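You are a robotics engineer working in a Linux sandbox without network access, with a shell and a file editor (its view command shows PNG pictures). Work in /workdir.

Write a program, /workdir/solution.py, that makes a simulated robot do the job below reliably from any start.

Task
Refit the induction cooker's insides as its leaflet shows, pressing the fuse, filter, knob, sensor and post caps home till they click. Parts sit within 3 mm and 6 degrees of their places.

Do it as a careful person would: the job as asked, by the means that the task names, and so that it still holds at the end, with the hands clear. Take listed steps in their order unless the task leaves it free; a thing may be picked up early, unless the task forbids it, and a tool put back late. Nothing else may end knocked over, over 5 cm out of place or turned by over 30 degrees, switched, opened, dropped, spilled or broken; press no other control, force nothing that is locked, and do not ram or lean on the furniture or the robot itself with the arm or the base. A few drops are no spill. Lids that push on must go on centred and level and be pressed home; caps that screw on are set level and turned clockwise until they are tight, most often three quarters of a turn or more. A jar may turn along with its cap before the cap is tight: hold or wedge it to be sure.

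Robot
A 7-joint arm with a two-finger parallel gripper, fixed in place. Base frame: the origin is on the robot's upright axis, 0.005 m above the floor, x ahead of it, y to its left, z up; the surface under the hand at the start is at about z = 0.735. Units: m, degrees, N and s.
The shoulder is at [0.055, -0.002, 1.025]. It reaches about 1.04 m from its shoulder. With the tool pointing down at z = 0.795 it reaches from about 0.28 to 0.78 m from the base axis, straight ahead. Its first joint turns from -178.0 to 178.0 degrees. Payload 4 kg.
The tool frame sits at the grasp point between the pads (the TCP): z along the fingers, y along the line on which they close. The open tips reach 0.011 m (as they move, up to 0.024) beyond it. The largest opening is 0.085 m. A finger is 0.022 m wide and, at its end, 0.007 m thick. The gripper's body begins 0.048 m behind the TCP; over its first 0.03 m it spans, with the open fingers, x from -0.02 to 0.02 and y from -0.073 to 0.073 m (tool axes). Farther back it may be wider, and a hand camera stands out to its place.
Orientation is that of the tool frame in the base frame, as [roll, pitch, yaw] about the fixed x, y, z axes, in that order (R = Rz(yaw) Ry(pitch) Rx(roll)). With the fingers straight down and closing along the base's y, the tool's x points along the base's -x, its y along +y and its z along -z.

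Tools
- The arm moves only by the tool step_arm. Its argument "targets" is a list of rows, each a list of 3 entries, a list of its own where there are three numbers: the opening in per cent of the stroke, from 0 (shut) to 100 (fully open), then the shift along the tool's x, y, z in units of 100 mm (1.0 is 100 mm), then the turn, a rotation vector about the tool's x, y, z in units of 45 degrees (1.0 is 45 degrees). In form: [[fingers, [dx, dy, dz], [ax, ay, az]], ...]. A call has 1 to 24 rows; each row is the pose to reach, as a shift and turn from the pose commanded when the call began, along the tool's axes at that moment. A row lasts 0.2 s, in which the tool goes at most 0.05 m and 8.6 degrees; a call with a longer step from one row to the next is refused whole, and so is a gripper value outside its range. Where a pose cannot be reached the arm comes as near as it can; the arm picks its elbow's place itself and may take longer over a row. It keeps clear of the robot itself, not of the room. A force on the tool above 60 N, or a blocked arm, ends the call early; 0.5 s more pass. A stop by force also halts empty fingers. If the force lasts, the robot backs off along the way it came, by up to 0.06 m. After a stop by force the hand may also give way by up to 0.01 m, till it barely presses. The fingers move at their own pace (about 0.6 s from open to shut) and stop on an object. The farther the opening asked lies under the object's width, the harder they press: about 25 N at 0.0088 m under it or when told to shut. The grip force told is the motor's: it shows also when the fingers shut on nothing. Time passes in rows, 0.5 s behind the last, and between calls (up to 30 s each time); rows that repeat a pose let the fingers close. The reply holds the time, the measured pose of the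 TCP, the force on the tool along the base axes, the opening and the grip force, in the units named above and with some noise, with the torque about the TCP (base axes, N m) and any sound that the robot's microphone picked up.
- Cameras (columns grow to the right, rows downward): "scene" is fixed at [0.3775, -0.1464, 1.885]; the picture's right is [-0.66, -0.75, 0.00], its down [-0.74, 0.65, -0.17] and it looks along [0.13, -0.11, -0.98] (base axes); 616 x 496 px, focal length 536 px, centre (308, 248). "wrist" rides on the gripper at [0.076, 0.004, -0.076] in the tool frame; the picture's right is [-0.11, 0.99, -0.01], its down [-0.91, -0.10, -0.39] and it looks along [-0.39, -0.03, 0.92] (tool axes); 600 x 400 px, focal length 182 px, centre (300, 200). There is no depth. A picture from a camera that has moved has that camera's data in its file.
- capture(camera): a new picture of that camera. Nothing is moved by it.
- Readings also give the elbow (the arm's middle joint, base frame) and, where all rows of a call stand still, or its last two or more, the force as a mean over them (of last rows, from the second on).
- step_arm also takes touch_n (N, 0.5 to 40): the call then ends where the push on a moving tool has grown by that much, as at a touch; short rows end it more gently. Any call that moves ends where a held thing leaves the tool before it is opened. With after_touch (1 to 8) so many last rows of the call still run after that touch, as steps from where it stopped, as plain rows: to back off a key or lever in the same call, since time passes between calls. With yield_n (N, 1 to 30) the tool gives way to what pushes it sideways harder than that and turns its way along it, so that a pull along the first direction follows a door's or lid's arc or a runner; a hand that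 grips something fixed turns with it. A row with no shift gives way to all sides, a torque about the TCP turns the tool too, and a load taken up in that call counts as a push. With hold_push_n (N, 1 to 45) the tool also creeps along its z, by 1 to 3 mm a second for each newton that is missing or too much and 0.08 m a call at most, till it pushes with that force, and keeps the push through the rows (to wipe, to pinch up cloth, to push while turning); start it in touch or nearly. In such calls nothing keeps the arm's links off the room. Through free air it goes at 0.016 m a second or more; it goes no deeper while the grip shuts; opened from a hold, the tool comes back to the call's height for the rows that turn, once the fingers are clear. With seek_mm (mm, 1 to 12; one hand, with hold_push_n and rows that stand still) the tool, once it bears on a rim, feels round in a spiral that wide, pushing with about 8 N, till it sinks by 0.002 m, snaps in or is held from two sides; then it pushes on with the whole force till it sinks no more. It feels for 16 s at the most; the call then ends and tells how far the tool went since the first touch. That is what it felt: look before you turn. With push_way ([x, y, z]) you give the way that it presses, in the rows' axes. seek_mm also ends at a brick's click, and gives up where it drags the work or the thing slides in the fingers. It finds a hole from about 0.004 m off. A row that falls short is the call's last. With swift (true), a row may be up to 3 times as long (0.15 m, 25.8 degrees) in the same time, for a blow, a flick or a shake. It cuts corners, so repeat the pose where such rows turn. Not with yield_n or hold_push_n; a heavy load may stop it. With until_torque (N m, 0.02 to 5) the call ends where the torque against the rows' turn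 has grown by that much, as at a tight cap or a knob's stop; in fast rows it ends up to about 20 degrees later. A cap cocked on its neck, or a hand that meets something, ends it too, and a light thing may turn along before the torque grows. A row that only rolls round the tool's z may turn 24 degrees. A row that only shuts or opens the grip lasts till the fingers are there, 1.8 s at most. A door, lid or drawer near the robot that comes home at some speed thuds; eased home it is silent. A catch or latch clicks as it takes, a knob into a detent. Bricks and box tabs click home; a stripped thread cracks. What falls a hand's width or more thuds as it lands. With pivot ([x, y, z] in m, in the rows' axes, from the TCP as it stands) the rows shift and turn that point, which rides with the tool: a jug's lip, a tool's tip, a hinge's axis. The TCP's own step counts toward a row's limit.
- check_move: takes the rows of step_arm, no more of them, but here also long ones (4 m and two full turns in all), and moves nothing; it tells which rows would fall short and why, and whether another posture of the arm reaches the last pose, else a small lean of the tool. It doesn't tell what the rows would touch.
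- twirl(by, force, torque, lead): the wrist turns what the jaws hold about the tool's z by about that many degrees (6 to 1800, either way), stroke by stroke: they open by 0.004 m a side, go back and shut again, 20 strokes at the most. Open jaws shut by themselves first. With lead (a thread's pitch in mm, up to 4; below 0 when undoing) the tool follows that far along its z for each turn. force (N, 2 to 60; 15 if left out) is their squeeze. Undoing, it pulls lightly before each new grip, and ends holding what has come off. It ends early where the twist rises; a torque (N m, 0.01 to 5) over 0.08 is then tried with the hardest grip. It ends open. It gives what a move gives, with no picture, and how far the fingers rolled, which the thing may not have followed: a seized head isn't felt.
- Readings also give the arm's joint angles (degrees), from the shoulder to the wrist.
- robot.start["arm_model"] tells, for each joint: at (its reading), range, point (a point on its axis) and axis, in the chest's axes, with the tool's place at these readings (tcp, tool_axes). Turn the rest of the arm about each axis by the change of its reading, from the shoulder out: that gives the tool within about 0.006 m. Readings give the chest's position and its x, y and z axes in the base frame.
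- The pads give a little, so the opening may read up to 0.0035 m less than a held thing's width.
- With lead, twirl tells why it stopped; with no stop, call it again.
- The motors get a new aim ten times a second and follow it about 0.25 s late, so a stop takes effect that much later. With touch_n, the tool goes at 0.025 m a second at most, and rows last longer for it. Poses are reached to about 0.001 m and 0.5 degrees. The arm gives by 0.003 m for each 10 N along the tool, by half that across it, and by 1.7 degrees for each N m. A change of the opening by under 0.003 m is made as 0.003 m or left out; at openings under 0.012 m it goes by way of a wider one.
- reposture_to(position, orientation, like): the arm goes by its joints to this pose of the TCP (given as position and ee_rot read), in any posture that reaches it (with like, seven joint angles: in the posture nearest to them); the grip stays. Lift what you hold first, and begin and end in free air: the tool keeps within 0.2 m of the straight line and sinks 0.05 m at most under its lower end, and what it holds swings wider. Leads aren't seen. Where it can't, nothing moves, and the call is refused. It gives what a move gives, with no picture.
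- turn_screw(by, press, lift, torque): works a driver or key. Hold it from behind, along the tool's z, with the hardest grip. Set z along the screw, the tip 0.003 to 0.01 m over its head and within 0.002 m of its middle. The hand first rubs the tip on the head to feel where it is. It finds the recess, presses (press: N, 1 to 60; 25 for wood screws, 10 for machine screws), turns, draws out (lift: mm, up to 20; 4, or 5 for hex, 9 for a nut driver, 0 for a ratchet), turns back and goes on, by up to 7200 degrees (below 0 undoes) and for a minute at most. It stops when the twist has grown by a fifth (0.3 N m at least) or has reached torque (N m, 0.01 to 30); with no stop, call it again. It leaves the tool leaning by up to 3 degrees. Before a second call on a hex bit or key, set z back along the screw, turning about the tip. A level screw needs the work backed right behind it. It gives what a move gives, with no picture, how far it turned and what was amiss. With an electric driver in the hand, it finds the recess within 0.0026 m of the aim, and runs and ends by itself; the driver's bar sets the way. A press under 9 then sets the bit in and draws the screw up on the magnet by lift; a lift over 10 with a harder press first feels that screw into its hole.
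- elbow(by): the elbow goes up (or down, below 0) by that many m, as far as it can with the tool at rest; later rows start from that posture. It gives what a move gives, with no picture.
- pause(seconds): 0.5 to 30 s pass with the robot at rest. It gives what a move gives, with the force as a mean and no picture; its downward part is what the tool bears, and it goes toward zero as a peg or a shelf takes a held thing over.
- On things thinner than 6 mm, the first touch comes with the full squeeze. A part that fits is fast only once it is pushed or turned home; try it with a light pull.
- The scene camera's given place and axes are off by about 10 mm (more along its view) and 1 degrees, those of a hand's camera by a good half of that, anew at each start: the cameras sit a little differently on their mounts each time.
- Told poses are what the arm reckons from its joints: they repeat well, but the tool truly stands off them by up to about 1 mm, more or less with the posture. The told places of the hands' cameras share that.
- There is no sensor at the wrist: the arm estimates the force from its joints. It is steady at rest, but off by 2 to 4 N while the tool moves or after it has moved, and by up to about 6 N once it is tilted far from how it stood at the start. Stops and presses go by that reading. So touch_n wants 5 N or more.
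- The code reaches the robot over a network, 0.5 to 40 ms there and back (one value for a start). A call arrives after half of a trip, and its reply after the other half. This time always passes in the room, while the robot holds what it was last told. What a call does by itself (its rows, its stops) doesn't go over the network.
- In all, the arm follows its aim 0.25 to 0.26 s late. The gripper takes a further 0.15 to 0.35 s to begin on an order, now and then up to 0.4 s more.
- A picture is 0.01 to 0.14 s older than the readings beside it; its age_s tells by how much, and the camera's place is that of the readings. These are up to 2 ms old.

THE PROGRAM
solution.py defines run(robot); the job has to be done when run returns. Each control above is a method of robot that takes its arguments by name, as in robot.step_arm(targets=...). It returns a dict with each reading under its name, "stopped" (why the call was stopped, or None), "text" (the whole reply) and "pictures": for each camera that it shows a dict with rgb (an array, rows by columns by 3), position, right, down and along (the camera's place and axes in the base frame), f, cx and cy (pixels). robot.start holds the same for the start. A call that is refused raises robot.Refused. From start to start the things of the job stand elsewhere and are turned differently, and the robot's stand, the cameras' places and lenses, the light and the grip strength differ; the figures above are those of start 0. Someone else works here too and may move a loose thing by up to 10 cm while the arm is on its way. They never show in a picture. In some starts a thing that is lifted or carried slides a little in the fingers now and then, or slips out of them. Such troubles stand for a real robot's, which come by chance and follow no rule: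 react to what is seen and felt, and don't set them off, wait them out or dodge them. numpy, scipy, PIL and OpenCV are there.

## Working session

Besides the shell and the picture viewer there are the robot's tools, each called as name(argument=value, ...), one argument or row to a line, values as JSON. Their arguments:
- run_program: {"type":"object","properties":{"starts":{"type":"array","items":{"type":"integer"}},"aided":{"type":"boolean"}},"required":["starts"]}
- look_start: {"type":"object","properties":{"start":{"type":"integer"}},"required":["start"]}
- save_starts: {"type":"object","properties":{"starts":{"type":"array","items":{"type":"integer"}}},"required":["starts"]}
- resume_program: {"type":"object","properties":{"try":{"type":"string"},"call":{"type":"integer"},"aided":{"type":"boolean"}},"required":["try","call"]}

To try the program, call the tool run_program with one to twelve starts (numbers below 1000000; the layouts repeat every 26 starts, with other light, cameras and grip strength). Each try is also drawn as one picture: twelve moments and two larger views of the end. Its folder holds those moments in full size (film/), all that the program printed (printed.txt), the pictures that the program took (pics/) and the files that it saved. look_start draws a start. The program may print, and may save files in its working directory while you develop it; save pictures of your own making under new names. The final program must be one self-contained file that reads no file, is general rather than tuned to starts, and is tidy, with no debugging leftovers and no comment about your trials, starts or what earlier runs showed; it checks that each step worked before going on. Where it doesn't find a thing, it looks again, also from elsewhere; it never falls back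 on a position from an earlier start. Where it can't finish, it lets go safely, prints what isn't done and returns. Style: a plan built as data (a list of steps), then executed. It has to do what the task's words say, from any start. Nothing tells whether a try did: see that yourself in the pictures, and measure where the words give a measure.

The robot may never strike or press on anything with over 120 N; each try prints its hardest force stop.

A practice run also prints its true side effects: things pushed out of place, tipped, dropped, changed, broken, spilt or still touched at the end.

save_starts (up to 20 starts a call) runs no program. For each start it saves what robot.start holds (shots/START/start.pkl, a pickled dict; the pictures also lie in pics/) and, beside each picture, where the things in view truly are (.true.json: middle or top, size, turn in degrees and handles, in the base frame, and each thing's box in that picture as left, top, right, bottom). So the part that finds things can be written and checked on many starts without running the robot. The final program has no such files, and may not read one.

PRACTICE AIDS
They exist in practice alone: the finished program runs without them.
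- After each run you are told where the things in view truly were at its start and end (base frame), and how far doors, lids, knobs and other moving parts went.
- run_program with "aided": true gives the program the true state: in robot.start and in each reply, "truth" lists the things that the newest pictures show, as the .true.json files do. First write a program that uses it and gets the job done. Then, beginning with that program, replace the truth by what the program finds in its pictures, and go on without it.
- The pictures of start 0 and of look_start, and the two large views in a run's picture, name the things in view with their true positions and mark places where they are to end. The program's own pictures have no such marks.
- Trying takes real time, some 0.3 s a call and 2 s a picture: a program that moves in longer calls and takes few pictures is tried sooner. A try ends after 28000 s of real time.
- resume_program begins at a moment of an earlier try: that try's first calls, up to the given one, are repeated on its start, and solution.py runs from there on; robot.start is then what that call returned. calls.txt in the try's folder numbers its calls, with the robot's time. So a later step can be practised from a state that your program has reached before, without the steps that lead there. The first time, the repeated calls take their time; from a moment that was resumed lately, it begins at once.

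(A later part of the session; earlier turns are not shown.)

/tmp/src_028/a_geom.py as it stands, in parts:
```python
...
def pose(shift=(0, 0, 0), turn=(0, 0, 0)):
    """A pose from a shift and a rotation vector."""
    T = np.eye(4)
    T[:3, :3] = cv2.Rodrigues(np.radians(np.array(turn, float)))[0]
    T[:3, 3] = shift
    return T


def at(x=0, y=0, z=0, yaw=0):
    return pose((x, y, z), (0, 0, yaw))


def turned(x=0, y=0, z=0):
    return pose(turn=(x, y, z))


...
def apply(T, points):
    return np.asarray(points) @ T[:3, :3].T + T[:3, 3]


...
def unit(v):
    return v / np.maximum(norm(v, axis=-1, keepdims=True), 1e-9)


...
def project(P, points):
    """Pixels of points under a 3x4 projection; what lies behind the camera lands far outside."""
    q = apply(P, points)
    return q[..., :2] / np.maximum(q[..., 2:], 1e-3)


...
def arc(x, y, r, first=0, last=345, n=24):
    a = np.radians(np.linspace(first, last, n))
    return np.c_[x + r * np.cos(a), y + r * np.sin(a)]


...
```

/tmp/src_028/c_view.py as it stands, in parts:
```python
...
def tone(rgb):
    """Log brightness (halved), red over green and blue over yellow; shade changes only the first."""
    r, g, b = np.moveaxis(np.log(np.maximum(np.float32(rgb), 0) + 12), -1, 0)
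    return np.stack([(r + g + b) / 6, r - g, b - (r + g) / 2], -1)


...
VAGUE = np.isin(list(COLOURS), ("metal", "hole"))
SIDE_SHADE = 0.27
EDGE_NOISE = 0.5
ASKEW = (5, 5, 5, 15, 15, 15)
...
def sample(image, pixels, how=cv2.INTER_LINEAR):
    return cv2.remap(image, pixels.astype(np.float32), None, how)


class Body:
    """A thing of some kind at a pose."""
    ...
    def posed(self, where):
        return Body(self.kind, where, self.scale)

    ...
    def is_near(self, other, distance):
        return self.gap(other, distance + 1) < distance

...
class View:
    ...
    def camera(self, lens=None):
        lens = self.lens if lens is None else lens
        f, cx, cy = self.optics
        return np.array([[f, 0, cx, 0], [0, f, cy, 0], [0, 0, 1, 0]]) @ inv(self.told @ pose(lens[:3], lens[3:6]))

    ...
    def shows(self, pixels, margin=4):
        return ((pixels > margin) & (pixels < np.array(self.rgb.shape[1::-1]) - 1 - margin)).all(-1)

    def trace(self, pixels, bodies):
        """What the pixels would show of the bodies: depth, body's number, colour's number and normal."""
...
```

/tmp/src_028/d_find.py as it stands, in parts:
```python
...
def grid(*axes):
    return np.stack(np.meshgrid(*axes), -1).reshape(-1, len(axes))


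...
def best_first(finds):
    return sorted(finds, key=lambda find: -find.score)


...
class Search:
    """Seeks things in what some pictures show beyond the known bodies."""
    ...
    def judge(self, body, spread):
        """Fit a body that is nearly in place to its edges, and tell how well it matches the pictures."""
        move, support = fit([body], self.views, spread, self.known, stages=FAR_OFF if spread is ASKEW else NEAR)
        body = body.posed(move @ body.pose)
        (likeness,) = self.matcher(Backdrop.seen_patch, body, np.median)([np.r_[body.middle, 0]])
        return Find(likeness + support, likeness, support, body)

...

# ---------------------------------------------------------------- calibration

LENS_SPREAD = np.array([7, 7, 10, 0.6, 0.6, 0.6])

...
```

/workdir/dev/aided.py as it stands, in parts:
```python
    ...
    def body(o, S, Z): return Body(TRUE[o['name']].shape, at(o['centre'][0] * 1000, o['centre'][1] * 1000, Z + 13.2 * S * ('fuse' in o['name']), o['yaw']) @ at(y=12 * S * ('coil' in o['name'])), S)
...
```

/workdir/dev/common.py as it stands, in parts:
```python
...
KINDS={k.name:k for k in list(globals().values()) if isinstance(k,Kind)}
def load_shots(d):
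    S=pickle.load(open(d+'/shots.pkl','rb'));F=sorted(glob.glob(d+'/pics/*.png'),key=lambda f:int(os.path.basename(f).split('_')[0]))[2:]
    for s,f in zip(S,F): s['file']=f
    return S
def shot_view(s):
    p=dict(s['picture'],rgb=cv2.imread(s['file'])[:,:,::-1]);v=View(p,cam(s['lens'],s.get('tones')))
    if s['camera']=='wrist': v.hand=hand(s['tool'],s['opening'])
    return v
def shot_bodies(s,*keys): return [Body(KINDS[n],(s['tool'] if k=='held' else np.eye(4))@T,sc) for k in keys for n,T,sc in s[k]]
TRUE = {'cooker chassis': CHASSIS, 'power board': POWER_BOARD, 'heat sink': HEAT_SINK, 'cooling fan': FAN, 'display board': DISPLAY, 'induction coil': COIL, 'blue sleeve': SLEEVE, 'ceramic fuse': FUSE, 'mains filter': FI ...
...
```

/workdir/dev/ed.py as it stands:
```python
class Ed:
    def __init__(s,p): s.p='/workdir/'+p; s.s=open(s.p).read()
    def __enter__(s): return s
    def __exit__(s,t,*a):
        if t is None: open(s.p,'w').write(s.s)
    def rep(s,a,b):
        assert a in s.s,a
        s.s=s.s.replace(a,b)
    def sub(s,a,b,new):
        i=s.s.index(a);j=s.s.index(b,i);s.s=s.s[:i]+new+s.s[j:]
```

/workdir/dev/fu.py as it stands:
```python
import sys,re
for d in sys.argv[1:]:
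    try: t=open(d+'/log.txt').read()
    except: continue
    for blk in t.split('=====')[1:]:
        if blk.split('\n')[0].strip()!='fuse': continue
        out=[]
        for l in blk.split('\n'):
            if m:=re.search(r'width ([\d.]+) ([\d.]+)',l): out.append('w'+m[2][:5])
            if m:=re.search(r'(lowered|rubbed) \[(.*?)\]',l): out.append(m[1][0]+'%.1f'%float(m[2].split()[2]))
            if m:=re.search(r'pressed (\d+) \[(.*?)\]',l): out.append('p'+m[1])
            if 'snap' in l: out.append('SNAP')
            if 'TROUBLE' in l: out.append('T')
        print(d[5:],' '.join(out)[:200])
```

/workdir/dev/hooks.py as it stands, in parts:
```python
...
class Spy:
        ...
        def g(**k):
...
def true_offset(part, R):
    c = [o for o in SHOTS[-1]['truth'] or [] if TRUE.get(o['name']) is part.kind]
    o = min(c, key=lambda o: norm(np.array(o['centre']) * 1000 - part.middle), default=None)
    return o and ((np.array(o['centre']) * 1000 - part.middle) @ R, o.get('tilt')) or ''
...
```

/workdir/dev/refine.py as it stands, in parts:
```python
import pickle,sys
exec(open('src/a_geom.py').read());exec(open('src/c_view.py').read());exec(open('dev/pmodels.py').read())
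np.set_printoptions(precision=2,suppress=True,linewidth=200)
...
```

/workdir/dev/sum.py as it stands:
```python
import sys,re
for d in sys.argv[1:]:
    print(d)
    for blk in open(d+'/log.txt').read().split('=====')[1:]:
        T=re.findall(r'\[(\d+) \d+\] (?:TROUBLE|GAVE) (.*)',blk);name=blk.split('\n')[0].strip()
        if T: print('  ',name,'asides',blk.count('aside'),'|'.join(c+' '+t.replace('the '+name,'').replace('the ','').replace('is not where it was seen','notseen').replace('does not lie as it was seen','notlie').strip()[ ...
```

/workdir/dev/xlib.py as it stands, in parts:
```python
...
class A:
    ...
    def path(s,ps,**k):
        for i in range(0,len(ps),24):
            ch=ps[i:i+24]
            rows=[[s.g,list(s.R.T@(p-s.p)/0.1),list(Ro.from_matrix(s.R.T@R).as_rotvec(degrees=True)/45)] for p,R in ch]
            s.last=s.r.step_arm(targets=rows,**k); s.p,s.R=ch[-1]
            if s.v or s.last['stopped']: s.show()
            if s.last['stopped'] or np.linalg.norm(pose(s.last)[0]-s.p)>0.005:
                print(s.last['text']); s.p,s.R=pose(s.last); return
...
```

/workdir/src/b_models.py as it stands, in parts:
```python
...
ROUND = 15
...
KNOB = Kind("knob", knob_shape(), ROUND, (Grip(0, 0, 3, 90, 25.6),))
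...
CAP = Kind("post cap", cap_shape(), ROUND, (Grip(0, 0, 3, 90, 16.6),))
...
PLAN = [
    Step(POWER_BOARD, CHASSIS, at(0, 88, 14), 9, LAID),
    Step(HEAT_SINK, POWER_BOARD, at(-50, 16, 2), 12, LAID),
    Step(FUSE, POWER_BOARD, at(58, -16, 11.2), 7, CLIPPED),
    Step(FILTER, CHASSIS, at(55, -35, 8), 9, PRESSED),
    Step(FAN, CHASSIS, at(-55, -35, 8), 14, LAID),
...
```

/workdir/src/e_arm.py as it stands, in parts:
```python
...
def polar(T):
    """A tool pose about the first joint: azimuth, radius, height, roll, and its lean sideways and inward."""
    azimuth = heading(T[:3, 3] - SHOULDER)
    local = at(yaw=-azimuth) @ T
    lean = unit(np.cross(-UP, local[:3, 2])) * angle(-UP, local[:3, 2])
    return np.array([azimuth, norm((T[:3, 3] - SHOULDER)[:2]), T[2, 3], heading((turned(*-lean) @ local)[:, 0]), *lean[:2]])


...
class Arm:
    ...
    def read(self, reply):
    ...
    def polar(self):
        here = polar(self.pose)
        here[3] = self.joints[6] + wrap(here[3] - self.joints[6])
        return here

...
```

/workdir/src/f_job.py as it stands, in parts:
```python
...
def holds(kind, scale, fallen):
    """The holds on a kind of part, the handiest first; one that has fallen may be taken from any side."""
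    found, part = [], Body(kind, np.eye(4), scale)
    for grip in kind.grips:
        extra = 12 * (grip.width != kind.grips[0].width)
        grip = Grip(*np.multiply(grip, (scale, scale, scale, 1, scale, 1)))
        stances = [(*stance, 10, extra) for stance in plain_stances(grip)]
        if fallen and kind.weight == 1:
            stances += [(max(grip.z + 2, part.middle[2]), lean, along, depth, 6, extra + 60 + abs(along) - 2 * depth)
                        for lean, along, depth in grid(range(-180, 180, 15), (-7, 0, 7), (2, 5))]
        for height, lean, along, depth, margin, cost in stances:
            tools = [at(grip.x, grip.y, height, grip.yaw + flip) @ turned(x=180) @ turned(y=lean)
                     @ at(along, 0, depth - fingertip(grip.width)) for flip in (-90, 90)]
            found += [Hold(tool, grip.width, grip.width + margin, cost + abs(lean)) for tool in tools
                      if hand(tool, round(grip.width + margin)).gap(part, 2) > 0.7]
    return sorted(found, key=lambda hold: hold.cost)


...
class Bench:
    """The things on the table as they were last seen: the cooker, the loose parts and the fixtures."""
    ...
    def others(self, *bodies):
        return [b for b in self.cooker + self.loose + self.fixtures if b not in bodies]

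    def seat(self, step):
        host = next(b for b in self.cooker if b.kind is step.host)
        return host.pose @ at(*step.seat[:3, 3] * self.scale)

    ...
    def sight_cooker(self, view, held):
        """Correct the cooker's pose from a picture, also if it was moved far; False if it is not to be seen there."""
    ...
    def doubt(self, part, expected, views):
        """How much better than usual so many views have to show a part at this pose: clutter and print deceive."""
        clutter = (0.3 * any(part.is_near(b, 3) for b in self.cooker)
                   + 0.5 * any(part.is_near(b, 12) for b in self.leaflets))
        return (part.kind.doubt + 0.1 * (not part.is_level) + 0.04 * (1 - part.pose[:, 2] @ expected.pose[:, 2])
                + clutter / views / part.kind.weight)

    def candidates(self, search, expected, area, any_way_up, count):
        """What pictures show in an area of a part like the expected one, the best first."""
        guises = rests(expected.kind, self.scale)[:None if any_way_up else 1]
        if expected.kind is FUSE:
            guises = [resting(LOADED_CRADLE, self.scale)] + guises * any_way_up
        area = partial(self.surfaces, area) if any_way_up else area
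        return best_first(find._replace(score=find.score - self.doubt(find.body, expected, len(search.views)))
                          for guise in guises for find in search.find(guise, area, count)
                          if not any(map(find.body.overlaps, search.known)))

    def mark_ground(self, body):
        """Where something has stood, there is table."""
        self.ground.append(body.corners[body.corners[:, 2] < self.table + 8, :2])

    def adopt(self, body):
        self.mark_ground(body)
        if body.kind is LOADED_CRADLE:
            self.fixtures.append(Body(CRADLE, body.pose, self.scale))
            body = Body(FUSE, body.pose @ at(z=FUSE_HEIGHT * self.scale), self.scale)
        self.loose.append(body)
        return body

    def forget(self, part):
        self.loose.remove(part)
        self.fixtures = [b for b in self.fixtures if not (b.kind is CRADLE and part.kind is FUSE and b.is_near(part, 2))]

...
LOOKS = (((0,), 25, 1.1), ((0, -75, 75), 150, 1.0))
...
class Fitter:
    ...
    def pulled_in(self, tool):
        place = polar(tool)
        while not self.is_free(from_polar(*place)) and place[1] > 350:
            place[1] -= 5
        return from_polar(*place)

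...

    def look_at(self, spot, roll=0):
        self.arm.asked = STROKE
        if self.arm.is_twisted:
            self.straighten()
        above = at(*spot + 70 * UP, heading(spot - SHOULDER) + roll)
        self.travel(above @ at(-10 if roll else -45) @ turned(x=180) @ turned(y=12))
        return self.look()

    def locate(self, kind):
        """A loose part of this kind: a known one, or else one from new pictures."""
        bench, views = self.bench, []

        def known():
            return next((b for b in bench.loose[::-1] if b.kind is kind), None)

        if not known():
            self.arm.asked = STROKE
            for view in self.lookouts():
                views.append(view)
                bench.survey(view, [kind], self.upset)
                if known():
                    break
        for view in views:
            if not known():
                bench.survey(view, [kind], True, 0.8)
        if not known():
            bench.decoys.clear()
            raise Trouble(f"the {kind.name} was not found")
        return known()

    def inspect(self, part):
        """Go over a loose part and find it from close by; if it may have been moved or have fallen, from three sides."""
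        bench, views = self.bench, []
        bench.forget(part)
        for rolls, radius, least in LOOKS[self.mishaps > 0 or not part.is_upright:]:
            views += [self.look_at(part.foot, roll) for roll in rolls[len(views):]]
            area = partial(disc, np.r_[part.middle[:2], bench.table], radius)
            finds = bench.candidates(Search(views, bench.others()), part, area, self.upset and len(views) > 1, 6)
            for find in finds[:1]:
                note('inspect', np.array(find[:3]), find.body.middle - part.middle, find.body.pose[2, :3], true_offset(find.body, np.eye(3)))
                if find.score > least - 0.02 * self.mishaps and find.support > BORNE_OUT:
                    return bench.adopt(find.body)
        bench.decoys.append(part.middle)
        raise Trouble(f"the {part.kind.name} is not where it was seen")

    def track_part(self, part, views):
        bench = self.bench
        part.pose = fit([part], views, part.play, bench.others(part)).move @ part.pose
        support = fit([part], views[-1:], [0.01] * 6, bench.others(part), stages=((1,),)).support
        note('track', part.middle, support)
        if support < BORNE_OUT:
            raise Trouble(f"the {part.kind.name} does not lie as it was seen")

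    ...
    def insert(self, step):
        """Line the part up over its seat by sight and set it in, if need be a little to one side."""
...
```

View /workdir/v/a.png

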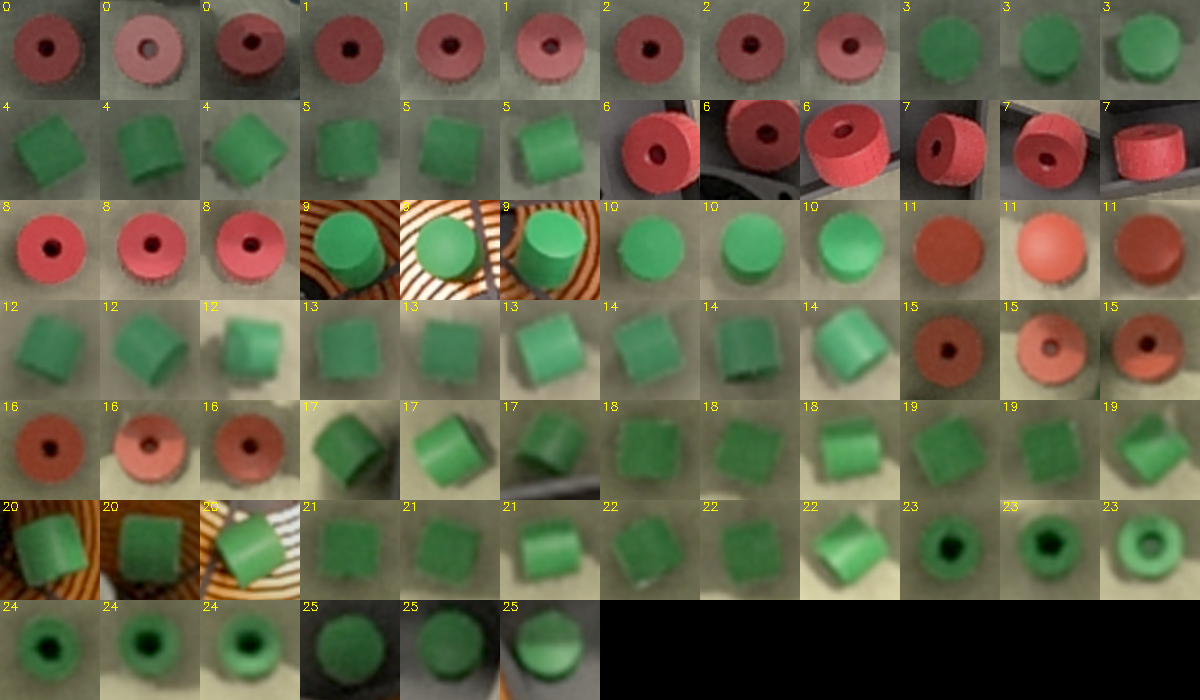

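```bash
cd /workdir && export OMP_NUM_THREADS=1 && cat dev/bd.sh; cat dev/drop*.py | grep -v '^ *$' | sed -n '1,40p' | head -0; ls dev; python3 - <<'E'
import sys; sys.path.insert(0,'dev')
from ed import Ed
with Ed('src/d_find.py') as e:
    e.rep('''

# ---------------------------------------------------------------- calibration''','''

def right_end_up(body, views, others):
    """A knob or cap, turned end for end if the pictures show its dark hole at the other end."""
    height, votes = body.shape.high[2], 0
    for view in views:
        eye = apply(inv(body.frame), view.eye)
        points = apply(body.frame, np.c_[np.vstack([arc(0, 0, 2), arc(0, 0, 6)]), np.full(48, height * (eye[2] > 0))])
        pixels = project(view.camera(), points)
        in_sight = view.shows(pixels) & (view.trace(pixels, [body, view.hand, *others])[1] == 0)
        if abs(unit(eye)[2]) > 0.35 and in_sight.mean() > 0.8:
            middle, ring = tone(sample(view.rgb, pixels.reshape(2, -1, 2)))[..., 0]
            note('hole', eye[2] > 0, np.median(ring) - np.percentile(middle, 25))
            votes += np.sign(eye[2]) * (np.median(ring) - np.percentile(middle, 25) - HOLE_SHADE)
    return body.posed(body.pose @ at(z=height * body.scale) @ turned(x=180)) if votes > 0 else body


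# ---------------------------------------------------------------- calibration''')
with Ed('src/c_view.py') as e:
    e.rep('SIDE_SHADE = 0.27\n','SIDE_SHADE, HOLE_SHADE = 0.27, 0.08\n')
E
cat > dev/t13.py <<'E'
exec(open('/workdir/dev/common.py').read())
out=[]
def note(*a): out.append('%d:%.2f'%(a[1],a[2]))
for k,(d,c,name,T,sc,SS) in enumerate(pickle.load(open('/tmp/cases.pkl','rb'))):
    b=Body(KINDS[name],T,sc); out.clear()
    r=right_end_up(b,[shot_view(s) for s in SS],shot_bodies(SS[-1],'cooker','loose','fixtures'))
    print(k,d[-2:],c,name,'%.2f %.2f'%(T[2,2],r.pose[2,2]),*out)
E
python3 dev/t13.py
```

```text
cd /workdir; sh dev/build.sh; cat dev/drop.py >> solution.py; echo "DROP = $1
_print = print
def print(*a, **k):
    if 'file' in k or not str(a[0]).startswith('Mishap'): _print(*a, **k)" >> solution.py
aided.py
ba.py
bd.sh
build.sh
cal1.py
cal2.py
clips.py
common.py
crop.py
drop.py
dropped.py
ed.py
f_job_old.txt
final.sh
fu.py
fu2.py
hand1.py
hand2.py
hooks.py
jt.py
lay.py
leaf.py
leaf2.py
leaf3.py
lint.py
mk.py
mont.py
ortho.py
ov.py
ovf.py
pmodels.py
pr.py
pr2.py
refine.py
res.py
sheet.py
show.py
sl.py
st.py
sum.py
t0.py
t1.py
t10.py
t11.py
t12.py
t2.py
t3.py
t3s.py
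t4.py
t5.py
t6.py
t7.py
t8.py
t9.py
tab.py
tones.py
x1.py
xlib.py
0 26 506 knob 1.00 -1.00 1:0.66 1:0.39 1:0.61
1 26 602 knob 1.00 -1.00 1:0.65 1:0.70 1:0.60
2 26 698 knob 1.00 -1.00 1:0.70 1:0.68 1:0.66
3 26 1323 post cap 1.00 1.00 1:0.02 1:0.01 1:0.00
4 26 1405 post cap 0.00 0.00
5 26 1441 post cap 0.00 0.00
6 27 348 knob 1.00 1.00
7 27 498 knob 0.56 -0.56 1:0.48 1:0.51
8 27 534 knob 1.00 -1.00 1:0.83 1:0.76 1:0.79
9 27 1243 post cap 1.00 1.00 1:0.01 1:-0.06 1:0.00
10 27 1365 post cap 1.00 1.00 1:-0.01 1:0.00 1:0.04
11 45 309 knob 1.00 1.00 1:0.00 1:-0.03 1:-0.00
12 45 825 post cap -0.00 -0.00 1:0.03
13 45 860 post cap -0.00 -0.00
14 45 1767 post cap 1.00 1.00 1:-0.00 1:0.02 1:-0.01
15 47 650 knob 1.00 -1.00 1:0.58 1:0.47 1:0.63
16 47 745 knob 1.00 -1.00 1:0.57 1:0.72 1:0.58
17 47 1708 post cap -0.00 0.00 1:0.15 1:0.17
18 47 1744 post cap 0.00 0.00
19 47 1928 post cap 0.00 0.00
20 47 2080 post cap 0.00 0.00
21 47 2116 post cap -0.00 -0.00
22 47 2300 post cap 0.00 0.00
23 47 2466 post cap 1.00 -1.00 1:0.64 1:0.70 1:0.52
24 47 2653 post cap 1.00 -1.00 1:0.65 1:0.70 1:0.73
25 47 2770 post cap 1.00 1.00 1:0.04 1:0.00 1:0.06
```

```bash
cd /workdir && export OMP_NUM_THREADS=1 && cat dev/drop.py; python3 - <<'E'
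import sys; sys.path.insert(0,'dev')
from ed import Ed
with Ed('src/c_view.py') as e:
    e.rep('0.27, 0.08\n','0.27, 0.15\n')
with Ed('src/f_job.py') as e:
    e.rep('''    def look_at(self, spot, roll=0):''','''    def look_at(self, spot, roll=0, aside=0):''')
    e.rep('''at(-10 if roll else -45) @''','''at(-10 if roll and not aside else -45, aside) @''')
    e.rep('''                    return bench.adopt(find.body)
''','''                    return bench.adopt(self.examine(find.body) if fallen else find.body)
''')
    e.rep('''        bench, views = self.bench, []
        bench.forget(part)
        for rolls, radius, least in LOOKS[self.mishaps > 0 or not part.is_upright:]:''','''        bench, views, fallen = self.bench, [], self.upset or not part.is_upright
        bench.forget(part)
        for rolls, radius, least in LOOKS[bool(self.mishaps or fallen):]:''')
    e.rep('part, area, self.upset and len(views) > 1, 6)','part, area, fallen, 6)')
    e.rep('''    def track_part(self''','''    def examine(self, part):
        """Look at a part aslant from four sides, to tell just how it lies."""
        bench = self.bench
        views = [self.look_at(part.foot, roll, aside) for roll, aside in grid((-45, 45), (-115, 115))]
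        area = partial(disc, np.r_[part.middle[:2], bench.table], 10)
        search = Search(views, bench.others())
        for find in bench.candidates(search, part, area, True, 3, [search.judge(part, part.play)])[:1]:
            part = find.body
            note('examine', np.array(find[:3]), part.pose[2, :3], true_offset(part, np.eye(3)))
        return right_end_up(part, views, bench.others()) if part.kind in (KNOB, CAP) else part

    def track_part(self''')
    e.rep('''    def candidates(self, search, expected, area, any_way_up, count):''','''    def candidates(self, search, expected, area, any_way_up, count, finds=()):''')
    e.sub('''        return best_first(find._replace(score=find.score - self.doubt''','''    def mark_ground''','''        finds = chain(finds, *(search.find(guise, area, count) for guise in guises))
        return best_first(find._replace(score=find.score - self.doubt(find.body, expected, len(search.views)))
                          for find in finds if not any(map(find.body.overlaps, search.known)))

''')
    e.rep('''        place = polar(tool)
        while not''','''        place = polar(tool)
        place[1] = max(place[1], 300)
        while not''')
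E
grep -n 'expected.kind is FUSE' -B2 -A3 src/f_job.py
```

```text
# ---- development: let parts fall on the way to their seats
import random
_travel, _insert, _carry = Fitter.travel, Fitter.insert, Fitter.carry_out
ARMED = [False, False]
def _c(self, step):
    random.seed(int(self.bench.table * 1000) + len(self.bench.cooker)); ARMED[0] = random.random() < DROP.get(step.kind.name, 0)
    try: _carry(self, step)
    except Trouble as t:
        note('GAVE UP', t); print('GAVE UP', t)
        if step.kind in (POWER_BOARD, COIL, DISPLAY): raise
        self.withdraw(); self.bench.loose = [b for b in self.bench.loose if b.kind is not step.kind]
ATTEMPTS = 6
def _i(self, step): ARMED[1] = ARMED[0]; ARMED[0] = False; return _insert(self, step)
def _t(self, goal):
    if not ARMED[1]: return _travel(self, goal)
    ARMED[1] = False; self.rise(); arm = self.arm
    poses = [self.aloft(T) for T in sweep(arm.polar, polar(self.pulled_in(self.aloft(goal))), 25)]
    poses = poses[:max(2, int(len(poses) * random.uniform(0.15, 1.0)))]
    if len(poses) > 20: arm.follow(poses[:-20]); poses = poses[-20:]
    steps = [inv(arm.pose) @ T for T in poses]
    rows = [[100 * (self.hold.width + 5) / STROKE * (k >= len(steps) - 4), (s[:3, 3] / 100).tolist(), (turn_of(s) / 45).tolist()] for k, s in enumerate(steps)]
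    arm.read(self.robot.step_arm(targets=rows)); arm.pause(); arm.set_opening(0)
    raise Trouble('DROPPED ' + self.held.kind.name)
Fitter.travel, Fitter.insert, Fitter.carry_out = _t, _i, _c
126-        """What pictures show in an area of a part like the expected one, the best first."""
127-        guises = rests(expected.kind, self.scale)[:None if any_way_up else 1]
128:        if expected.kind is FUSE:
129-            guises = [resting(LOADED_CRADLE, self.scale)] + guises * any_way_up
130-        area = partial(self.surfaces, area) if any_way_up else area
131-        finds = chain(finds, *(search.find(guise, area, count) for guise in guises))
```

```bash
cd /workdir && export OMP_NUM_THREADS=1 && python3 - <<'E'
import sys; sys.path.insert(0,'dev')
from ed import Ed
with Ed('src/f_job.py') as e:
    e.rep('self.examine(find.body) if','self.examine(find.body, part) if')
    e.rep('def examine(self, part):','def examine(self, part, expected):')
    e.rep('bench.candidates(search, part, area, True, 3,','bench.candidates(search, expected, area, True, 3,')
E
sh dev/bd.sh "{'post cap': 1, 'knob': 1}"
```

```text
unused ['NAMES']
no such attr set() unused attr {'__getattr__'}
```

run_program(
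  starts=[40,41,42,49],
  aided=true,
)

```text
start 40: the program ran to its end; ended at 5581 s after 3041 calls; force stops 0; side effects: none; picture: runs/034_start40/film.png
truly, at the start (base frame, m): cooker chassis middle [0.475, -0.413, 0.766], turned -137.0 degrees; power board middle [0.788, -0.347, 0.751], turned 113.0 degrees; heat sink middle [0.606, -0.287, 0.749], turned 27.0 degrees; cooling fan middle [0.672, -0.178, 0.746], turned -108.0 degrees; display board middle [0.505, -0.135, 0.746], turned -109.0 degrees; induction coil middle [0.259, -0.671, 0.746], turned -122.0 degrees; blue sleeve middle [0.124, -0.546, 0.751], turned 154.0 degrees; blue sleeve middle [0.395, -0.716, 0.751], turned -51.0 degrees; blue sleeve middle [0.545, -0.227, 0.751], turned 67.0 degrees; ceramic fuse middle [0.371, -0.229, 0.75], turned -23.0 degrees; mains filter middle [0.294, -0.311, 0.749], turned 30.0 degrees; red dial knob middle [0.62, -0.086, 0.744], turned -26.0 degrees; heat sensor middle [0.278, -0.495, 0.746], turned -7.0 degrees; green post cap middle [0.133, -0.481, 0.744], turned -173.0 degrees; green post cap middle [0.077, -0.597, 0.744], turned -36.0 degrees; green post cap middle [0.2, -0.556, 0.744], turned -161.0 degrees
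truly, at the end (base frame, m): cooker chassis middle [0.475, -0.413, 0.766], turned -137.0 degrees; power board middle [0.533, -0.475, 0.764], turned -137.0 degrees; heat sink middle [0.579, -0.454, 0.765], turned 43.0 degrees; cooling fan middle [0.491, -0.352, 0.754], turned -137.0 degrees; display board middle [0.398, -0.329, 0.76], turned -138.0 degrees; induction coil middle [0.473, -0.411, 0.79], turned -137.0 degrees; blue sleeve middle [0.422, -0.355, 0.768], turned -164.0 degrees; blue sleeve middle [0.434, -0.494, 0.768], turned -78.0 degrees; blue sleeve middle [0.559, -0.378, 0.768], turned 66.0 degrees; ceramic fuse middle [0.48, -0.502, 0.762], turned 43.0 degrees; mains filter middle [0.412, -0.424, 0.757], turned -138.0 degrees; red dial knob middle [0.366, -0.358, 0.767], turned 35.0 degrees; heat sensor middle [0.482, -0.42, 0.8], turned -5.0 degrees; green post cap middle [0.559, -0.378, 0.794], turned 144.0 degrees; green post cap middle [0.291, -0.5, 0.745], turned 166.0 degrees; green post cap middle [0.2, -0.556, 0.744], turned -161.0 degrees
GAVE UP the post cap could not be fitted
GAVE UP the post cap could not be fitted
All parts are fitted.

start 41: the program ran to its end; ended at 1182 s after 815 calls; force stops 0; side effects: none; picture: runs/034_start41/film.png
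truly, at the start (base frame, m): cooker chassis middle [0.426, -0.539, 0.78], turned -151.0 degrees; power board middle [0.662, -0.422, 0.763], turned -164.0 degrees; heat sink middle [0.638, -0.335, 0.762], turned 9.0 degrees; cooling fan middle [0.717, -0.292, 0.758], turned 20.0 degrees; display board middle [0.449, -0.246, 0.758], turned -130.0 degrees; induction coil middle [0.206, -0.759, 0.758], turned -128.0 degrees; blue sleeve middle [0.088, -0.677, 0.763], turned -63.0 degrees; blue sleeve middle [0.246, -0.433, 0.763], turned -65.0 degrees; blue sleeve middle [-0.025, -0.669, 0.763], turned -82.0 degrees; ceramic fuse middle [0.658, -0.187, 0.762], turned -146.0 degrees; mains filter middle [0.165, -0.63, 0.761], turned -19.0 degrees; red dial knob middle [0.314, -0.376, 0.756], turned 13.0 degrees; heat sensor middle [0.498, -0.324, 0.758], turned 39.0 degrees; green post cap middle [0.082, -0.601, 0.756], turned -137.0 degrees; green post cap middle [0.124, -0.543, 0.756], turned 5.0 degrees; green post cap middle [0.042, -0.666, 0.756], turned -114.0 degrees
truly, at the end (base frame, m): cooker chassis middle [0.426, -0.539, 0.78], turned -150.0 degrees; power board middle [0.472, -0.619, 0.778], turned -151.0 degrees; heat sink middle [0.526, -0.608, 0.779], turned 29.0 degrees; cooling fan middle [0.458, -0.478, 0.766], turned -61.0 degrees; display board middle [0.365, -0.432, 0.773], turned -150.0 degrees; induction coil middle [0.425, -0.536, 0.806], turned -150.0 degrees; blue sleeve middle [0.384, -0.465, 0.782], turned -33.0 degrees; blue sleeve middle [0.363, -0.615, 0.782], turned -57.0 degrees; ceramic fuse middle [0.41, -0.634, 0.775], turned 29.0 degrees; mains filter middle [0.358, -0.535, 0.77], turned -150.0 degrees; red dial knob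 middle [0.324, -0.456, 0.781], turned -63.0 degrees; heat sensor middle [0.432, -0.548, 0.817], turned 12.0 degrees; green post cap middle [0.385, -0.465, 0.81], turned -136.0 degrees; green post cap middle [0.524, -0.524, 0.81], turned 105.0 degrees; green post cap middle [0.363, -0.615, 0.81], turned -112.0 degrees
All parts are fitted.

start 42: the program ran to its end; ended at 6941 s after 3627 calls; force stops 0; side effects: none; picture: runs/034_start42/film.png
truly, at the start (base frame, m): cooker chassis middle [0.376, -0.448, 0.774], turned -127.0 degrees; power board middle [0.588, -0.299, 0.758], turned -28.0 degrees; heat sink middle [0.617, -0.204, 0.757], turned -176.0 degrees; cooling fan middle [0.578, -0.04, 0.753], turned -34.0 degrees; display board middle [0.436, -0.219, 0.754], turned -143.0 degrees; induction coil middle [0.262, -0.664, 0.753], turned -142.0 degrees; blue sleeve middle [0.127, -0.489, 0.758], turned 41.0 degrees; blue sleeve middle [0.174, -0.584, 0.758], turned 92.0 degrees; blue sleeve middle [0.248, -0.314, 0.758], turned -4.0 degrees; ceramic fuse middle [0.639, -0.129, 0.757], turned 162.0 degrees; mains filter middle [0.075, -0.575, 0.756], turned -173.0 degrees; red dial knob middle [0.15, -0.543, 0.752], turned -128.0 degrees; heat sensor middle [0.206, -0.535, 0.753], turned -115.0 degrees; green post cap middle [0.161, -0.751, 0.752], turned 42.0 degrees; green post cap middle [0.681, -0.194, 0.752], turned -46.0 degrees; green post cap middle [0.318, -0.235, 0.752], turned 112.0 degrees
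truly, at the end (base frame, m): cooker chassis middle [0.376, -0.448, 0.774], turned -127.0 degrees; power board middle [0.444, -0.5, 0.772], turned -127.0 degrees; heat sink middle [0.487, -0.47, 0.773], turned 53.0 degrees; cooling fan middle [0.381, -0.385, 0.761], turned -37.0 degrees; display board middle [0.284, -0.379, 0.768], turned -127.0 degrees; induction coil middle [0.373, -0.446, 0.799], turned -127.0 degrees; blue sleeve middle [0.349, -0.536, 0.776], turned 54.0 degrees; blue sleeve middle [0.312, -0.4, 0.776], turned 115.0 degrees; ceramic fuse middle [0.398, -0.536, 0.77], turned 53.0 degrees; mains filter middle [0.316, -0.471, 0.764], turned -127.0 degrees; red dial knob middle [0.257, -0.414, 0.775], turned -127.0 degrees; heat sensor middle [0.383, -0.454, 0.808], turned -105.0 degrees; green post cap middle [0.161, -0.751, 0.752], turned 42.0 degrees; green post cap middle [0.5, -0.299, 0.753], turned 16.0 degrees; green post cap middle [0.577, -0.273, 0.752], turned 119.0 degrees
GAVE UP the post cap could not be fitted
GAVE UP the post cap could not be fitted
GAVE UP the post cap could not be fitted
All parts are fitted.

start 49: the program ran to its end; ended at 1647 s after 1048 calls; force stops 0; side effects: none; picture: runs/034_start49/film.png
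truly, at the start (base frame, m): cooker chassis middle [0.525, -0.475, 0.78], turned -139.0 degrees; power board middle [0.81, -0.369, 0.763], turned -138.0 degrees; heat sink middle [0.657, -0.316, 0.762], turned -124.0 degrees; cooling fan middle [0.714, -0.081, 0.758], turned 136.0 degrees; display board middle [0.62, -0.167, 0.758], turned -133.0 degrees; induction coil middle [0.362, -0.697, 0.758], turned 24.0 degrees; blue sleeve middle [0.167, -0.66, 0.763], turned 122.0 degrees; blue sleeve middle [0.333, -0.41, 0.763], turned 124.0 degrees; blue sleeve middle [0.256, -0.631, 0.763], turned -156.0 degrees; ceramic fuse middle [0.692, -0.199, 0.762], turned 128.0 degrees; mains filter middle [0.767, -0.193, 0.761], turned -95.0 degrees; red dial knob middle [0.502, -0.197, 0.756], turned -13.0 degrees; heat sensor middle [0.242, -0.492, 0.758], turned 131.0 degrees; green post cap middle [0.298, -0.457, 0.756], turned 142.0 degrees; green post cap middle [0.174, -0.611, 0.756], turned -36.0 degrees; green post cap middle [0.261, -0.547, 0.756], turned -113.0 degrees
truly, at the end (base frame, m): cooker chassis middle [0.525, -0.475, 0.78], turned -139.0 degrees; power board middle [0.587, -0.547, 0.778], turned -139.0 degrees; heat sink middle [0.64, -0.524, 0.779], turned -139.0 degrees; cooling fan middle [0.544, -0.408, 0.766], turned 41.0 degrees; display board middle [0.442, -0.38, 0.773], turned -139.0 degrees; induction coil middle [0.523, -0.473, 0.807], turned -139.0 degrees; blue sleeve middle [0.476, -0.564, 0.783], turned 123.0 degrees; blue sleeve middle [0.467, -0.41, 0.783], turned -127.0 degrees; ceramic fuse middle [0.529, -0.574, 0.776], turned 41.0 degrees; mains filter middle [0.455, -0.486, 0.77], turned -139.0 degrees; red dial knob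 middle [0.405, -0.412, 0.781], turned 149.0 degrees; heat sensor middle [0.532, -0.483, 0.818], turned 157.0 degrees; green post cap middle [0.62, -0.44, 0.812], turned -84.0 degrees; green post cap middle [0.467, -0.409, 0.812], turned 71.0 degrees; green post cap middle [0.476, -0.565, 0.812], turned -120.0 degrees
All parts are fitted.
```

```bash
cd /workdir; python3 dev/sum.py runs/034_* | cut -c1-200; python3 dev/fu.py runs/034_*; cat > dev/fl.sh <<'E'
# fl.sh run first count : the story of a recovery
awk -v a=$2 '{split($1,x,"["); if (x[2]>=a) print}' $1/log.txt | grep -v 'hold inf\| track \| cooker \| seated \|touch_n\| lowered\| width' | sed 's/np.float64(\([0-9]*\)[0-9.]*)/\1/g; s/np.int64(\([0-9]*\))/\1/g; s/array//g; s/  */ /g' | head -$3 | cut -c1-170
E
c=$(grep 'DROPPED post cap' runs/034_start42/log.txt | head -1 | sed 's/\[\([0-9]*\) .*/\1/'); sh dev/fl.sh runs/034_start42 $c 30
```

```text
runs/034_start40
   knob asides 0 264 DROPPED knob
   post cap asides 0 534 DROPPED post cap
   post cap asides 25 626 DROPPED post cap|880 hand cannot get at|1133 hand cannot get at|1392 hand cannot get at|1658 hand cannot get at|1921 hand cannot get at|1921 UP  could not be fitted
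   post cap asides 21 1942 fingers did not close on|2206 hand cannot get at|2262 arm was stopped on its way (stoppe|2519 hand cannot get at|2778 hand cannot get at|3036 hand cannot get at|3036 UP  cou
runs/034_start41
   knob asides 0 262 DROPPED knob
   sleeve asides 0 363 does not sit in its place
   post cap asides 0 536 DROPPED post cap
   post cap asides 0 629 DROPPED post cap
   post cap asides 0 723 DROPPED post cap|740 notseen
runs/034_start42
   knob asides 4 264 DROPPED knob|312 arm was stopped on its way (stoppe
   post cap asides 19 723 DROPPED post cap|982 hand cannot get at|1243 hand cannot get at|1509 hand cannot get at|1717 part could not be lifted|1770 arm was stopped on its way (stoppe|1770 UP  could n
   post cap asides 7 1798 DROPPED post cap|1895 part could not be lifted|1940 arm fell short (stopped in row 7: |2205 hand cannot get at|2257 arm fell short (stopped in row 6: |2305 arm fell short (st
   post cap asides 25 2327 fingers did not close on|2586 hand cannot get at|2840 arm fell short (stopped in row 5: |3098 hand cannot get at|3356 hand cannot get at|3621 hand cannot get at|3621 UP  cou
runs/034_start49
   knob asides 1 267 DROPPED knob
   post cap asides 1 640 DROPPED post cap
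   post cap asides 0 785 DROPPED post cap
   post cap asides 2 880 DROPPED post cap
034_start40 w9.277 l4.5 p16 SNAP p26
034_start41 w10.07 l3.0 SNAP p16
034_start42 w9.427 l1.3 SNAP p16
034_start49 w10.37 l4.6 SNAP p16
[723 142] TROUBLE DROPPED post cap
[740 145] inspect [1.5 0.82 0.72] [ 93.09 -11.09 0.51] [-1. 0. -0.] (([-0. , 0.82, 0.34]), 90)
[752 146] examine [1.39 0.81 0.62] [-1. -0. -0.] (([-0.15, 0.32, 0.33]), 90)
[752 146] hole True 0.056606293
[752 146] hole False 0.6129327
[754 163] hold 126.793 96 ((16, 22, 116), ([-38.68, 545.63, 771.85, 15.59, 8.06, -28.9 ]))
[767 164] aside [-34.68 535.61 776.4 6.08 3.09 -29.84] [1. 0. 0.]
[778 164] straighten [-26.1, 16.1, 11.6, 90.6, -3.3, 73.4, 9.6]
[789 166] inspect [1.43 0.84 0.6 ] [ 0.53 -0.43 -4. ] [-1. 0. -0.] (([0.47, 0.43, 0.34]), 90)
[802 167] examine [1.41 0.81 0.6 ] [-1. -0. -0.] (([0.44, 0.52, 0.33]), 90)
[802 167] hole True 0.0667963
[802 167] hole False 0.49759817
[802 167] hole False 0.5662234
[805 183] hold 126.295 96 ((16, 22, 116), ([-34.72, 536.21, 771.85, 7.15, 3.74, -29.77]))
[819 183] aside [-34.54 535.38 776.4 -0.09 -0.23 -29.7 ] [ 1. 0. -0.]
[830 183] straighten [-33.2, 16.6, 2.2, 89.6, -0.7, 74.0, 0.8]
[841 186] inspect [1.43 0.83 0.6 ] [ 1.67 0.65 -4. ] [-1. -0. -0.] (([0.33, 0.35, 0.33]), 90)
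[854 187] examine [1.41 0.81 0.6 ] [-1. 0. -0.] (([0.27, 0.35, 0.33]), 90)
[854 187] hole True 0.06716728
[854 187] hole False 0.40068078
[854 187] hole False 0.38129961
[857 203] hold 126.231 96 ((16, 22, 116), ([-34.5 , 536.46, 771.85, 4.58, 2.4 , -29.9 ]))
[871 203] aside [-34.55 536.02 775.9 0.16 -0.01 -30.1 ] [1. 0. 0.]
[881 203] straighten [-38.4, 16.3, -4.8, 90.5, 1.5, 72.9, -1.0]
[892 205] inspect [1.4 0.83 0.57] [-0.59 -0.28 -4. ] [-1. 0. -0.] (([0.59, 0.28, 0.34]), 90)
[905 206] examine [1.4 0.81 0.59] [-1. 0. -0.] (([0.25, 0.13, 0.33]), 90)
[905 206] hole True 0.06779766
[905 206] hole False 0.42935777
[905 206] hole False 0.54100037
[908 221] hold 126.256 96 ((16, 22, 116), ([-34.7 , 535.29, 771.85, 5.6 , 2.93, -29.86]))
```

```bash
cd /workdir && export OMP_NUM_THREADS=1 && python3 - <<'E'
import sys; sys.path.insert(0,'dev')
from ed import Ed
with Ed('src/f_job.py') as e:
    e.rep('''        for height, lean, along, depth, margin, cost in stances:''','''        if fallen and kind is CAP:  # too small to be turned over on the table with the pads on its middle
            stances += [(part.middle[2], lean, 0, -2, 6, 64) for lean in range(-135, 180, 90)]
        for height, lean, along, depth, margin, cost in stances:''')
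E
awk '{split($1,x,"["); if (x[2]>=340 && x[2]<=372) print}' runs/034_start41/log.txt | cut -c1-150; echo; grep -h 'TROUBLE the arm' runs/034_*/log.txt | cut -c1-130; sh dev/fl.sh runs/034_start42 1798 24; awk '$1>=1888 && $1<=1896' runs/034_start42/joints.txt
```

```text
[343 51] held 0.032 1.048 0.530 0.438 16.000 (array([-0.47, -0.65,  1.69]), 0)
[343 51] cooker [-0.83 -0.03  0.98] 0.015 0.497
[346 51] held -0.159 0.543 0.525 0.438 16.000 (array([-0.47, -0.03,  0.59]), 0)
[346 51] cooker [ 0.15  0.23 -0.07] -0.017 0.499
[351 51] lowered [ 0.22 -0.56 -1.3 ] 7.100
[356 51] cooker [-0.09 -0.36  0.18] 0.026 0.518
[356 52] seated [ 0.01 -0.17 -0.06] 3.626 0.791 0.545 0.377
[360 52] cooker [-0.02  0.4  -0.11] 0.093 0.543
[360 52] seated [ 0.1  -0.19 -0.04] 4.356 0.725 0.604 0.267
[363 52] cooker [-0.22 -0.02  0.02] -0.137 0.449
[363 52] seated [ 0.03 -0.04 -0.01] 2.409 0.691 0.549 0.242
[363 52] TROUBLE the sleeve does not sit in its place
[367 52] cooker [ 0.24  0.12 -0.1 ] 0.147 0.547
[367 52] seated [ 0.24 -0.13 -0.05] 3.495 0.733 0.562 0.350
[370 53] cooker [-0.38 -0.    0.13] -0.155 0.449
[370 53] seated [ 0.07 -0.14  0.  ] 2.052 0.697 0.589 0.311
[370 53] ===== sleeve

[2262 603] TROUBLE the arm was stopped on its way (stopped in row 8: the held thing left the tool; the commanded pose is now the m
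[312 67] TROUBLE the arm was stopped on its way (stopped in row 13: the held thing left the tool; the commanded pose is now the me
[1770 529] TROUBLE the arm was stopped on its way (stopped in row 11: the held thing left the tool; the commanded pose is now the 
[1940 597] TROUBLE the arm fell short (stopped in row 7: the force on the tool changed by as much as was asked; the commanded pose
[2257 710] TROUBLE the arm fell short (stopped in row 6: the held thing left the tool; the commanded pose is now the measured one)
[2305 715] TROUBLE the arm fell short (stopped in row 5: the held thing left the tool; the commanded pose is now the measured one)
[2840 902] TROUBLE the arm fell short (stopped in row 5: the held thing left the tool; the commanded pose is now the measured one)
[1798 531] TROUBLE DROPPED post cap
[1815 534] inspect [1.31 0.74 0.57] [17.6 54.18 -0.04] [-0. 0. 1.] (([-0.42, -0.17, 0.26]), 180)
[1827 535] examine [1.32 0.75 0.57] [-0. -0. 1.] (([ 0.02, -0.18, 0.25]), 180)
[1827 535] hole True 0.7530396
[1827 535] hole True 1.0151782
[1827 535] hole True 1.0314035
[1827 535] hole True 0.5660225
[1829 558] hold 202.904 96 ((16, 22, 183), ([-38.78, 600.57, 768.88, -87.22, -59.93, -2.91]))
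[1843 558] aside [-32.5 531.6 772.82 92.82 -29.98 -1.2 ] [1. 0. 0.]
[1863 560] inspect [1.45 0.82 0.62] [-1.79 3.12 -4. ] [-1. 0. 0.] (([-0.21, -0.12, 0.33]), 87)
[1876 561] examine [1.39 0.81 0.58] [-1. -0. 0.] (([-0.3 , -0.06, 0.34]), 87)
[1876 561] hole True 0.06569862
[1876 561] hole True 0.06126547
[1876 561] hole False 0.31143606
[1879 577] hold 120.562 96 ((16, 22, 102), ([-35.04, 530.1 , 771.15, 95.08, 44.82, 3.99]))
[1895 577] TROUBLE the part could not be lifted
[1916 581] inspect [1.4 0.81 0.59] [ 6.49 -0.39 -4.64] [-1. -0. -0.] (([0.56, 0.64, 0.33]), 90)
[1929 581] examine [1.43 0.81 0.62] [-1. -0. -0.] (([0.45, 0.68, 0.33]), 90)
[1929 581] hole True 0.08903718
[1929 581] hole False 0.33040202
[1932 597] hold 123.361 96 ((16, 22, 102), ([-34.88, 534.5 , 771.16, 88.88, 44.99, -0.88]))
[1940 597] TROUBLE the arm fell short (stopped in row 7: the force on the tool changed by as much as was asked; the commanded pose now lies on the row's line, as far alon
[1961 600] inspect [1.38 0.82 0.56] [-0.35 0.58 -0. ] [-1. 0. -0.] (([0.44, 0.6 , 0.33]), 90)
[1974 601] examine [1.42 0.81 0.61] [-1. 0. -0.] (([0.32, 0.71, 0.33]), 90)
1888 pause [-65.5, 63.3, -17.9, 74.4, -26.0, 65.5, 129.9] [0.4956, -0.3043, 0.7747]
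1890 step_arm [-65.4, 63.4, -17.8, 74.2, -26.0, 65.6, 129.7] [0.4958, -0.304, 0.7745]
1891 pause [-65.4, 63.4, -17.8, 74.2, -26.0, 65.6, 129.7] [0.4958, -0.304, 0.7745]
1893 step_arm [-66.0, 63.7, -18.1, 73.5, -26.2, 67.2, 129.5] [0.4939, -0.305, 0.779]
1894 step_arm [-66.0, 63.7, -18.1, 73.5, -26.2, 67.2, 129.6] [0.494, -0.3048, 0.7792]
1895 step_arm [-66.2, 60.9, -18.4, 73.6, -26.2, 69.3, 127.9] [0.4939, -0.3046, 0.8071]
1896 pause [-66.2, 61.0, -18.4, 73.6, -26.2, 69.3, 127.9] [0.494, -0.3049, 0.8072]
```

```bash
cd /workdir && export OMP_NUM_THREADS=1 && cat > dev/t14.py <<'E'
exec(open('/workdir/dev/common.py').read())
import re
# the seat check on all the shots where it ran, with several spreads
R=[]
for d in sorted(glob.glob('runs/029_*')+glob.glob('runs/034_*')+glob.glob('runs/020_*')):
    S={s['call']:s for s in load_shots(d)}; calls=sorted(S)
    for step,blk in zip(PLAN,open(d+'/log.txt').read().split('=====')[1:]):
        for c in list(map(int,re.findall(r'\[(\d+) \d+\] seated',blk)))[:6]:
            s=S[c]; v=shot_view(s); b=Bench(); b.cooker=shot_bodies(s,'cooker'); b.loose=shot_bodies(s,'loose'); b.scale=b.cooker[0].scale
            b.sight_cooker(v,[])
            part=Body(step.kind,b.seat(step),b.scale)
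            t=min([norm(np.array(o['centre'])*1000-part.middle) for o in s['truth'] if TRUE.get(o['name']) is step.kind]+[99])
            el=[x for x in b.loose if x.kind is not step.kind or not x.is_near(part,1)]
            se=Search([v],b.cooker+el); tu=(1,1,1,1,1,0.001 if part.period==ROUND else 1); lift=2 if step.click else 0.4
            F=[se.judge(part,np.multiply(sp,tu)) for sp in ((0.2,0.2,lift,0.01,0.01,0.2),(0.5,0.5,lift,0.01,0.01,0.5),3)]
            R.append((d[5:],c,step.kind.name,t,*[x for f in F for x in (f.likeness,f.support,norm(f.body.corners-part.corners,axis=1).max())]))
pickle.dump(R,open('/tmp/seat.pkl','wb'))
E
time python3 dev/t14.py; cat > /tmp/q.py <<'E'
import pickle,numpy as np
np.set_printoptions(precision=2,suppress=True,linewidth=200)
R=pickle.load(open('/tmp/seat.pkl','rb'))
for k in dict.fromkeys(r[2] for r in R):
    A=np.array([r[3:] for r in R if r[2]==k]); g=A[A[:,0]<3.6]; bad=A[A[:,0]>=3.6]
    print(k,len(g),'like',np.sort(g[:,4])[:3],'sup.2',np.sort(g[:,2])[:3],'sup.5',np.sort(g[:,5])[:3],'off.5',np.sort(g[:,6])[-2:],'ratio',np.sort(g[:,5]/g[:,8])[:3])
    if len(bad): print('     BAD',len(bad),bad[np.argsort(-bad[:,4])[:3]][:,[0,4,5,6,8]].round(2).tolist())
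E
python3 /tmp/q.py
```

```text
power board 24 like [0.66 0.67 0.68] sup.2 [0.39 0.41 0.41] sup.5 [0.4  0.41 0.41] off.5 [0.99 1.13] ratio [0.97 0.98 0.98]
heat sink 23 like [0.63 0.68 0.68] sup.2 [0.57 0.63 0.66] sup.5 [0.58 0.63 0.66] off.5 [1.25 1.27] ratio [0.96 0.98 0.98]
fuse 25 like [0.51 0.72 0.79] sup.2 [0.53 0.54 0.54] sup.5 [0.55 0.57 0.6 ] off.5 [2.31 2.41] ratio [0.96 0.96 0.97]
     BAD 4 [[5.77, 0.87, 0.81, 3.0, 0.82], [4.43, 0.83, 0.74, 2.37, 0.74], [5.45, 0.82, 0.61, 1.87, 0.62]]
filter 44 like [0.73 0.74 0.77] sup.2 [0.38 0.4  0.43] sup.5 [0.44 0.44 0.45] off.5 [1.59 2.11] ratio [0.81 0.88 0.88]
fan 23 like [0.68 0.7  0.7 ] sup.2 [0.53 0.55 0.57] sup.5 [0.53 0.55 0.57] off.5 [1.26 1.43] ratio [0.99 1.   1.  ]
display board 23 like [0.66 0.69 0.69] sup.2 [0.48 0.48 0.48] sup.5 [0.48 0.48 0.48] off.5 [1.04 1.1 ] ratio [0.97 0.97 0.97]
knob 43 like [0.87 0.87 0.87] sup.2 [0.59 0.59 0.6 ] sup.5 [0.59 0.61 0.61] off.5 [1.41 1.43] ratio [0.91 0.94 0.94]
     BAD 10 [[99.0, 0.03, 0.05, 0.21, 0.14], [99.0, 0.03, 0.24, 3.08, 0.25], [99.0, 0.03, 0.06, 0.25, 0.09]]
sleeve 75 like [0.72 0.72 0.73] sup.2 [0.24 0.27 0.31] sup.5 [0.36 0.36 0.37] off.5 [1.37 1.44] ratio [0.72 0.75 0.76]
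     BAD 2 [[99.0, -0.0, 0.18, 0.39, 0.22], [99.0, -0.04, 0.13, 0.18, 0.21]]
coil 22 like [0.68 0.71 0.73] sup.2 [0.37 0.38 0.41] sup.5 [0.36 0.38 0.41] off.5 [2.52 3.97] ratio [0.89 0.89 0.92]
     BAD 8 [[99.0, 0.03, 0.06, 1.55, 0.07], [99.0, 0.03, 0.08, 3.39, 0.09], [99.0, 0.03, 0.06, 1.4, 0.06]]
heat sensor 37 like [0.48 0.61 0.61] sup.2 [0.41 0.5  0.56] sup.5 [0.5  0.56 0.57] off.5 [1.95 2.54] ratio [0.93 0.94 0.96]
     BAD 2 [[99.0, -0.07, 0.26, 6.9, 0.26], [99.0, -0.25, 0.15, 2.59, 0.26]]
post cap 123 like [0.68 0.68 0.69] sup.2 [0.25 0.27 0.28] sup.5 [0.26 0.27 0.31] off.5 [2.19 2.72] ratio [0.64 0.73 0.77]
     BAD 52 [[99.0, 0.13, 0.02, 0.02, 0.12], [99.0, 0.11, 0.07, 0.5, 0.18], [99.0, 0.1, 0.05, 0.11, 0.17]]
real	2m30.450s
user	2m28.060s
sys	0m0.452s
```

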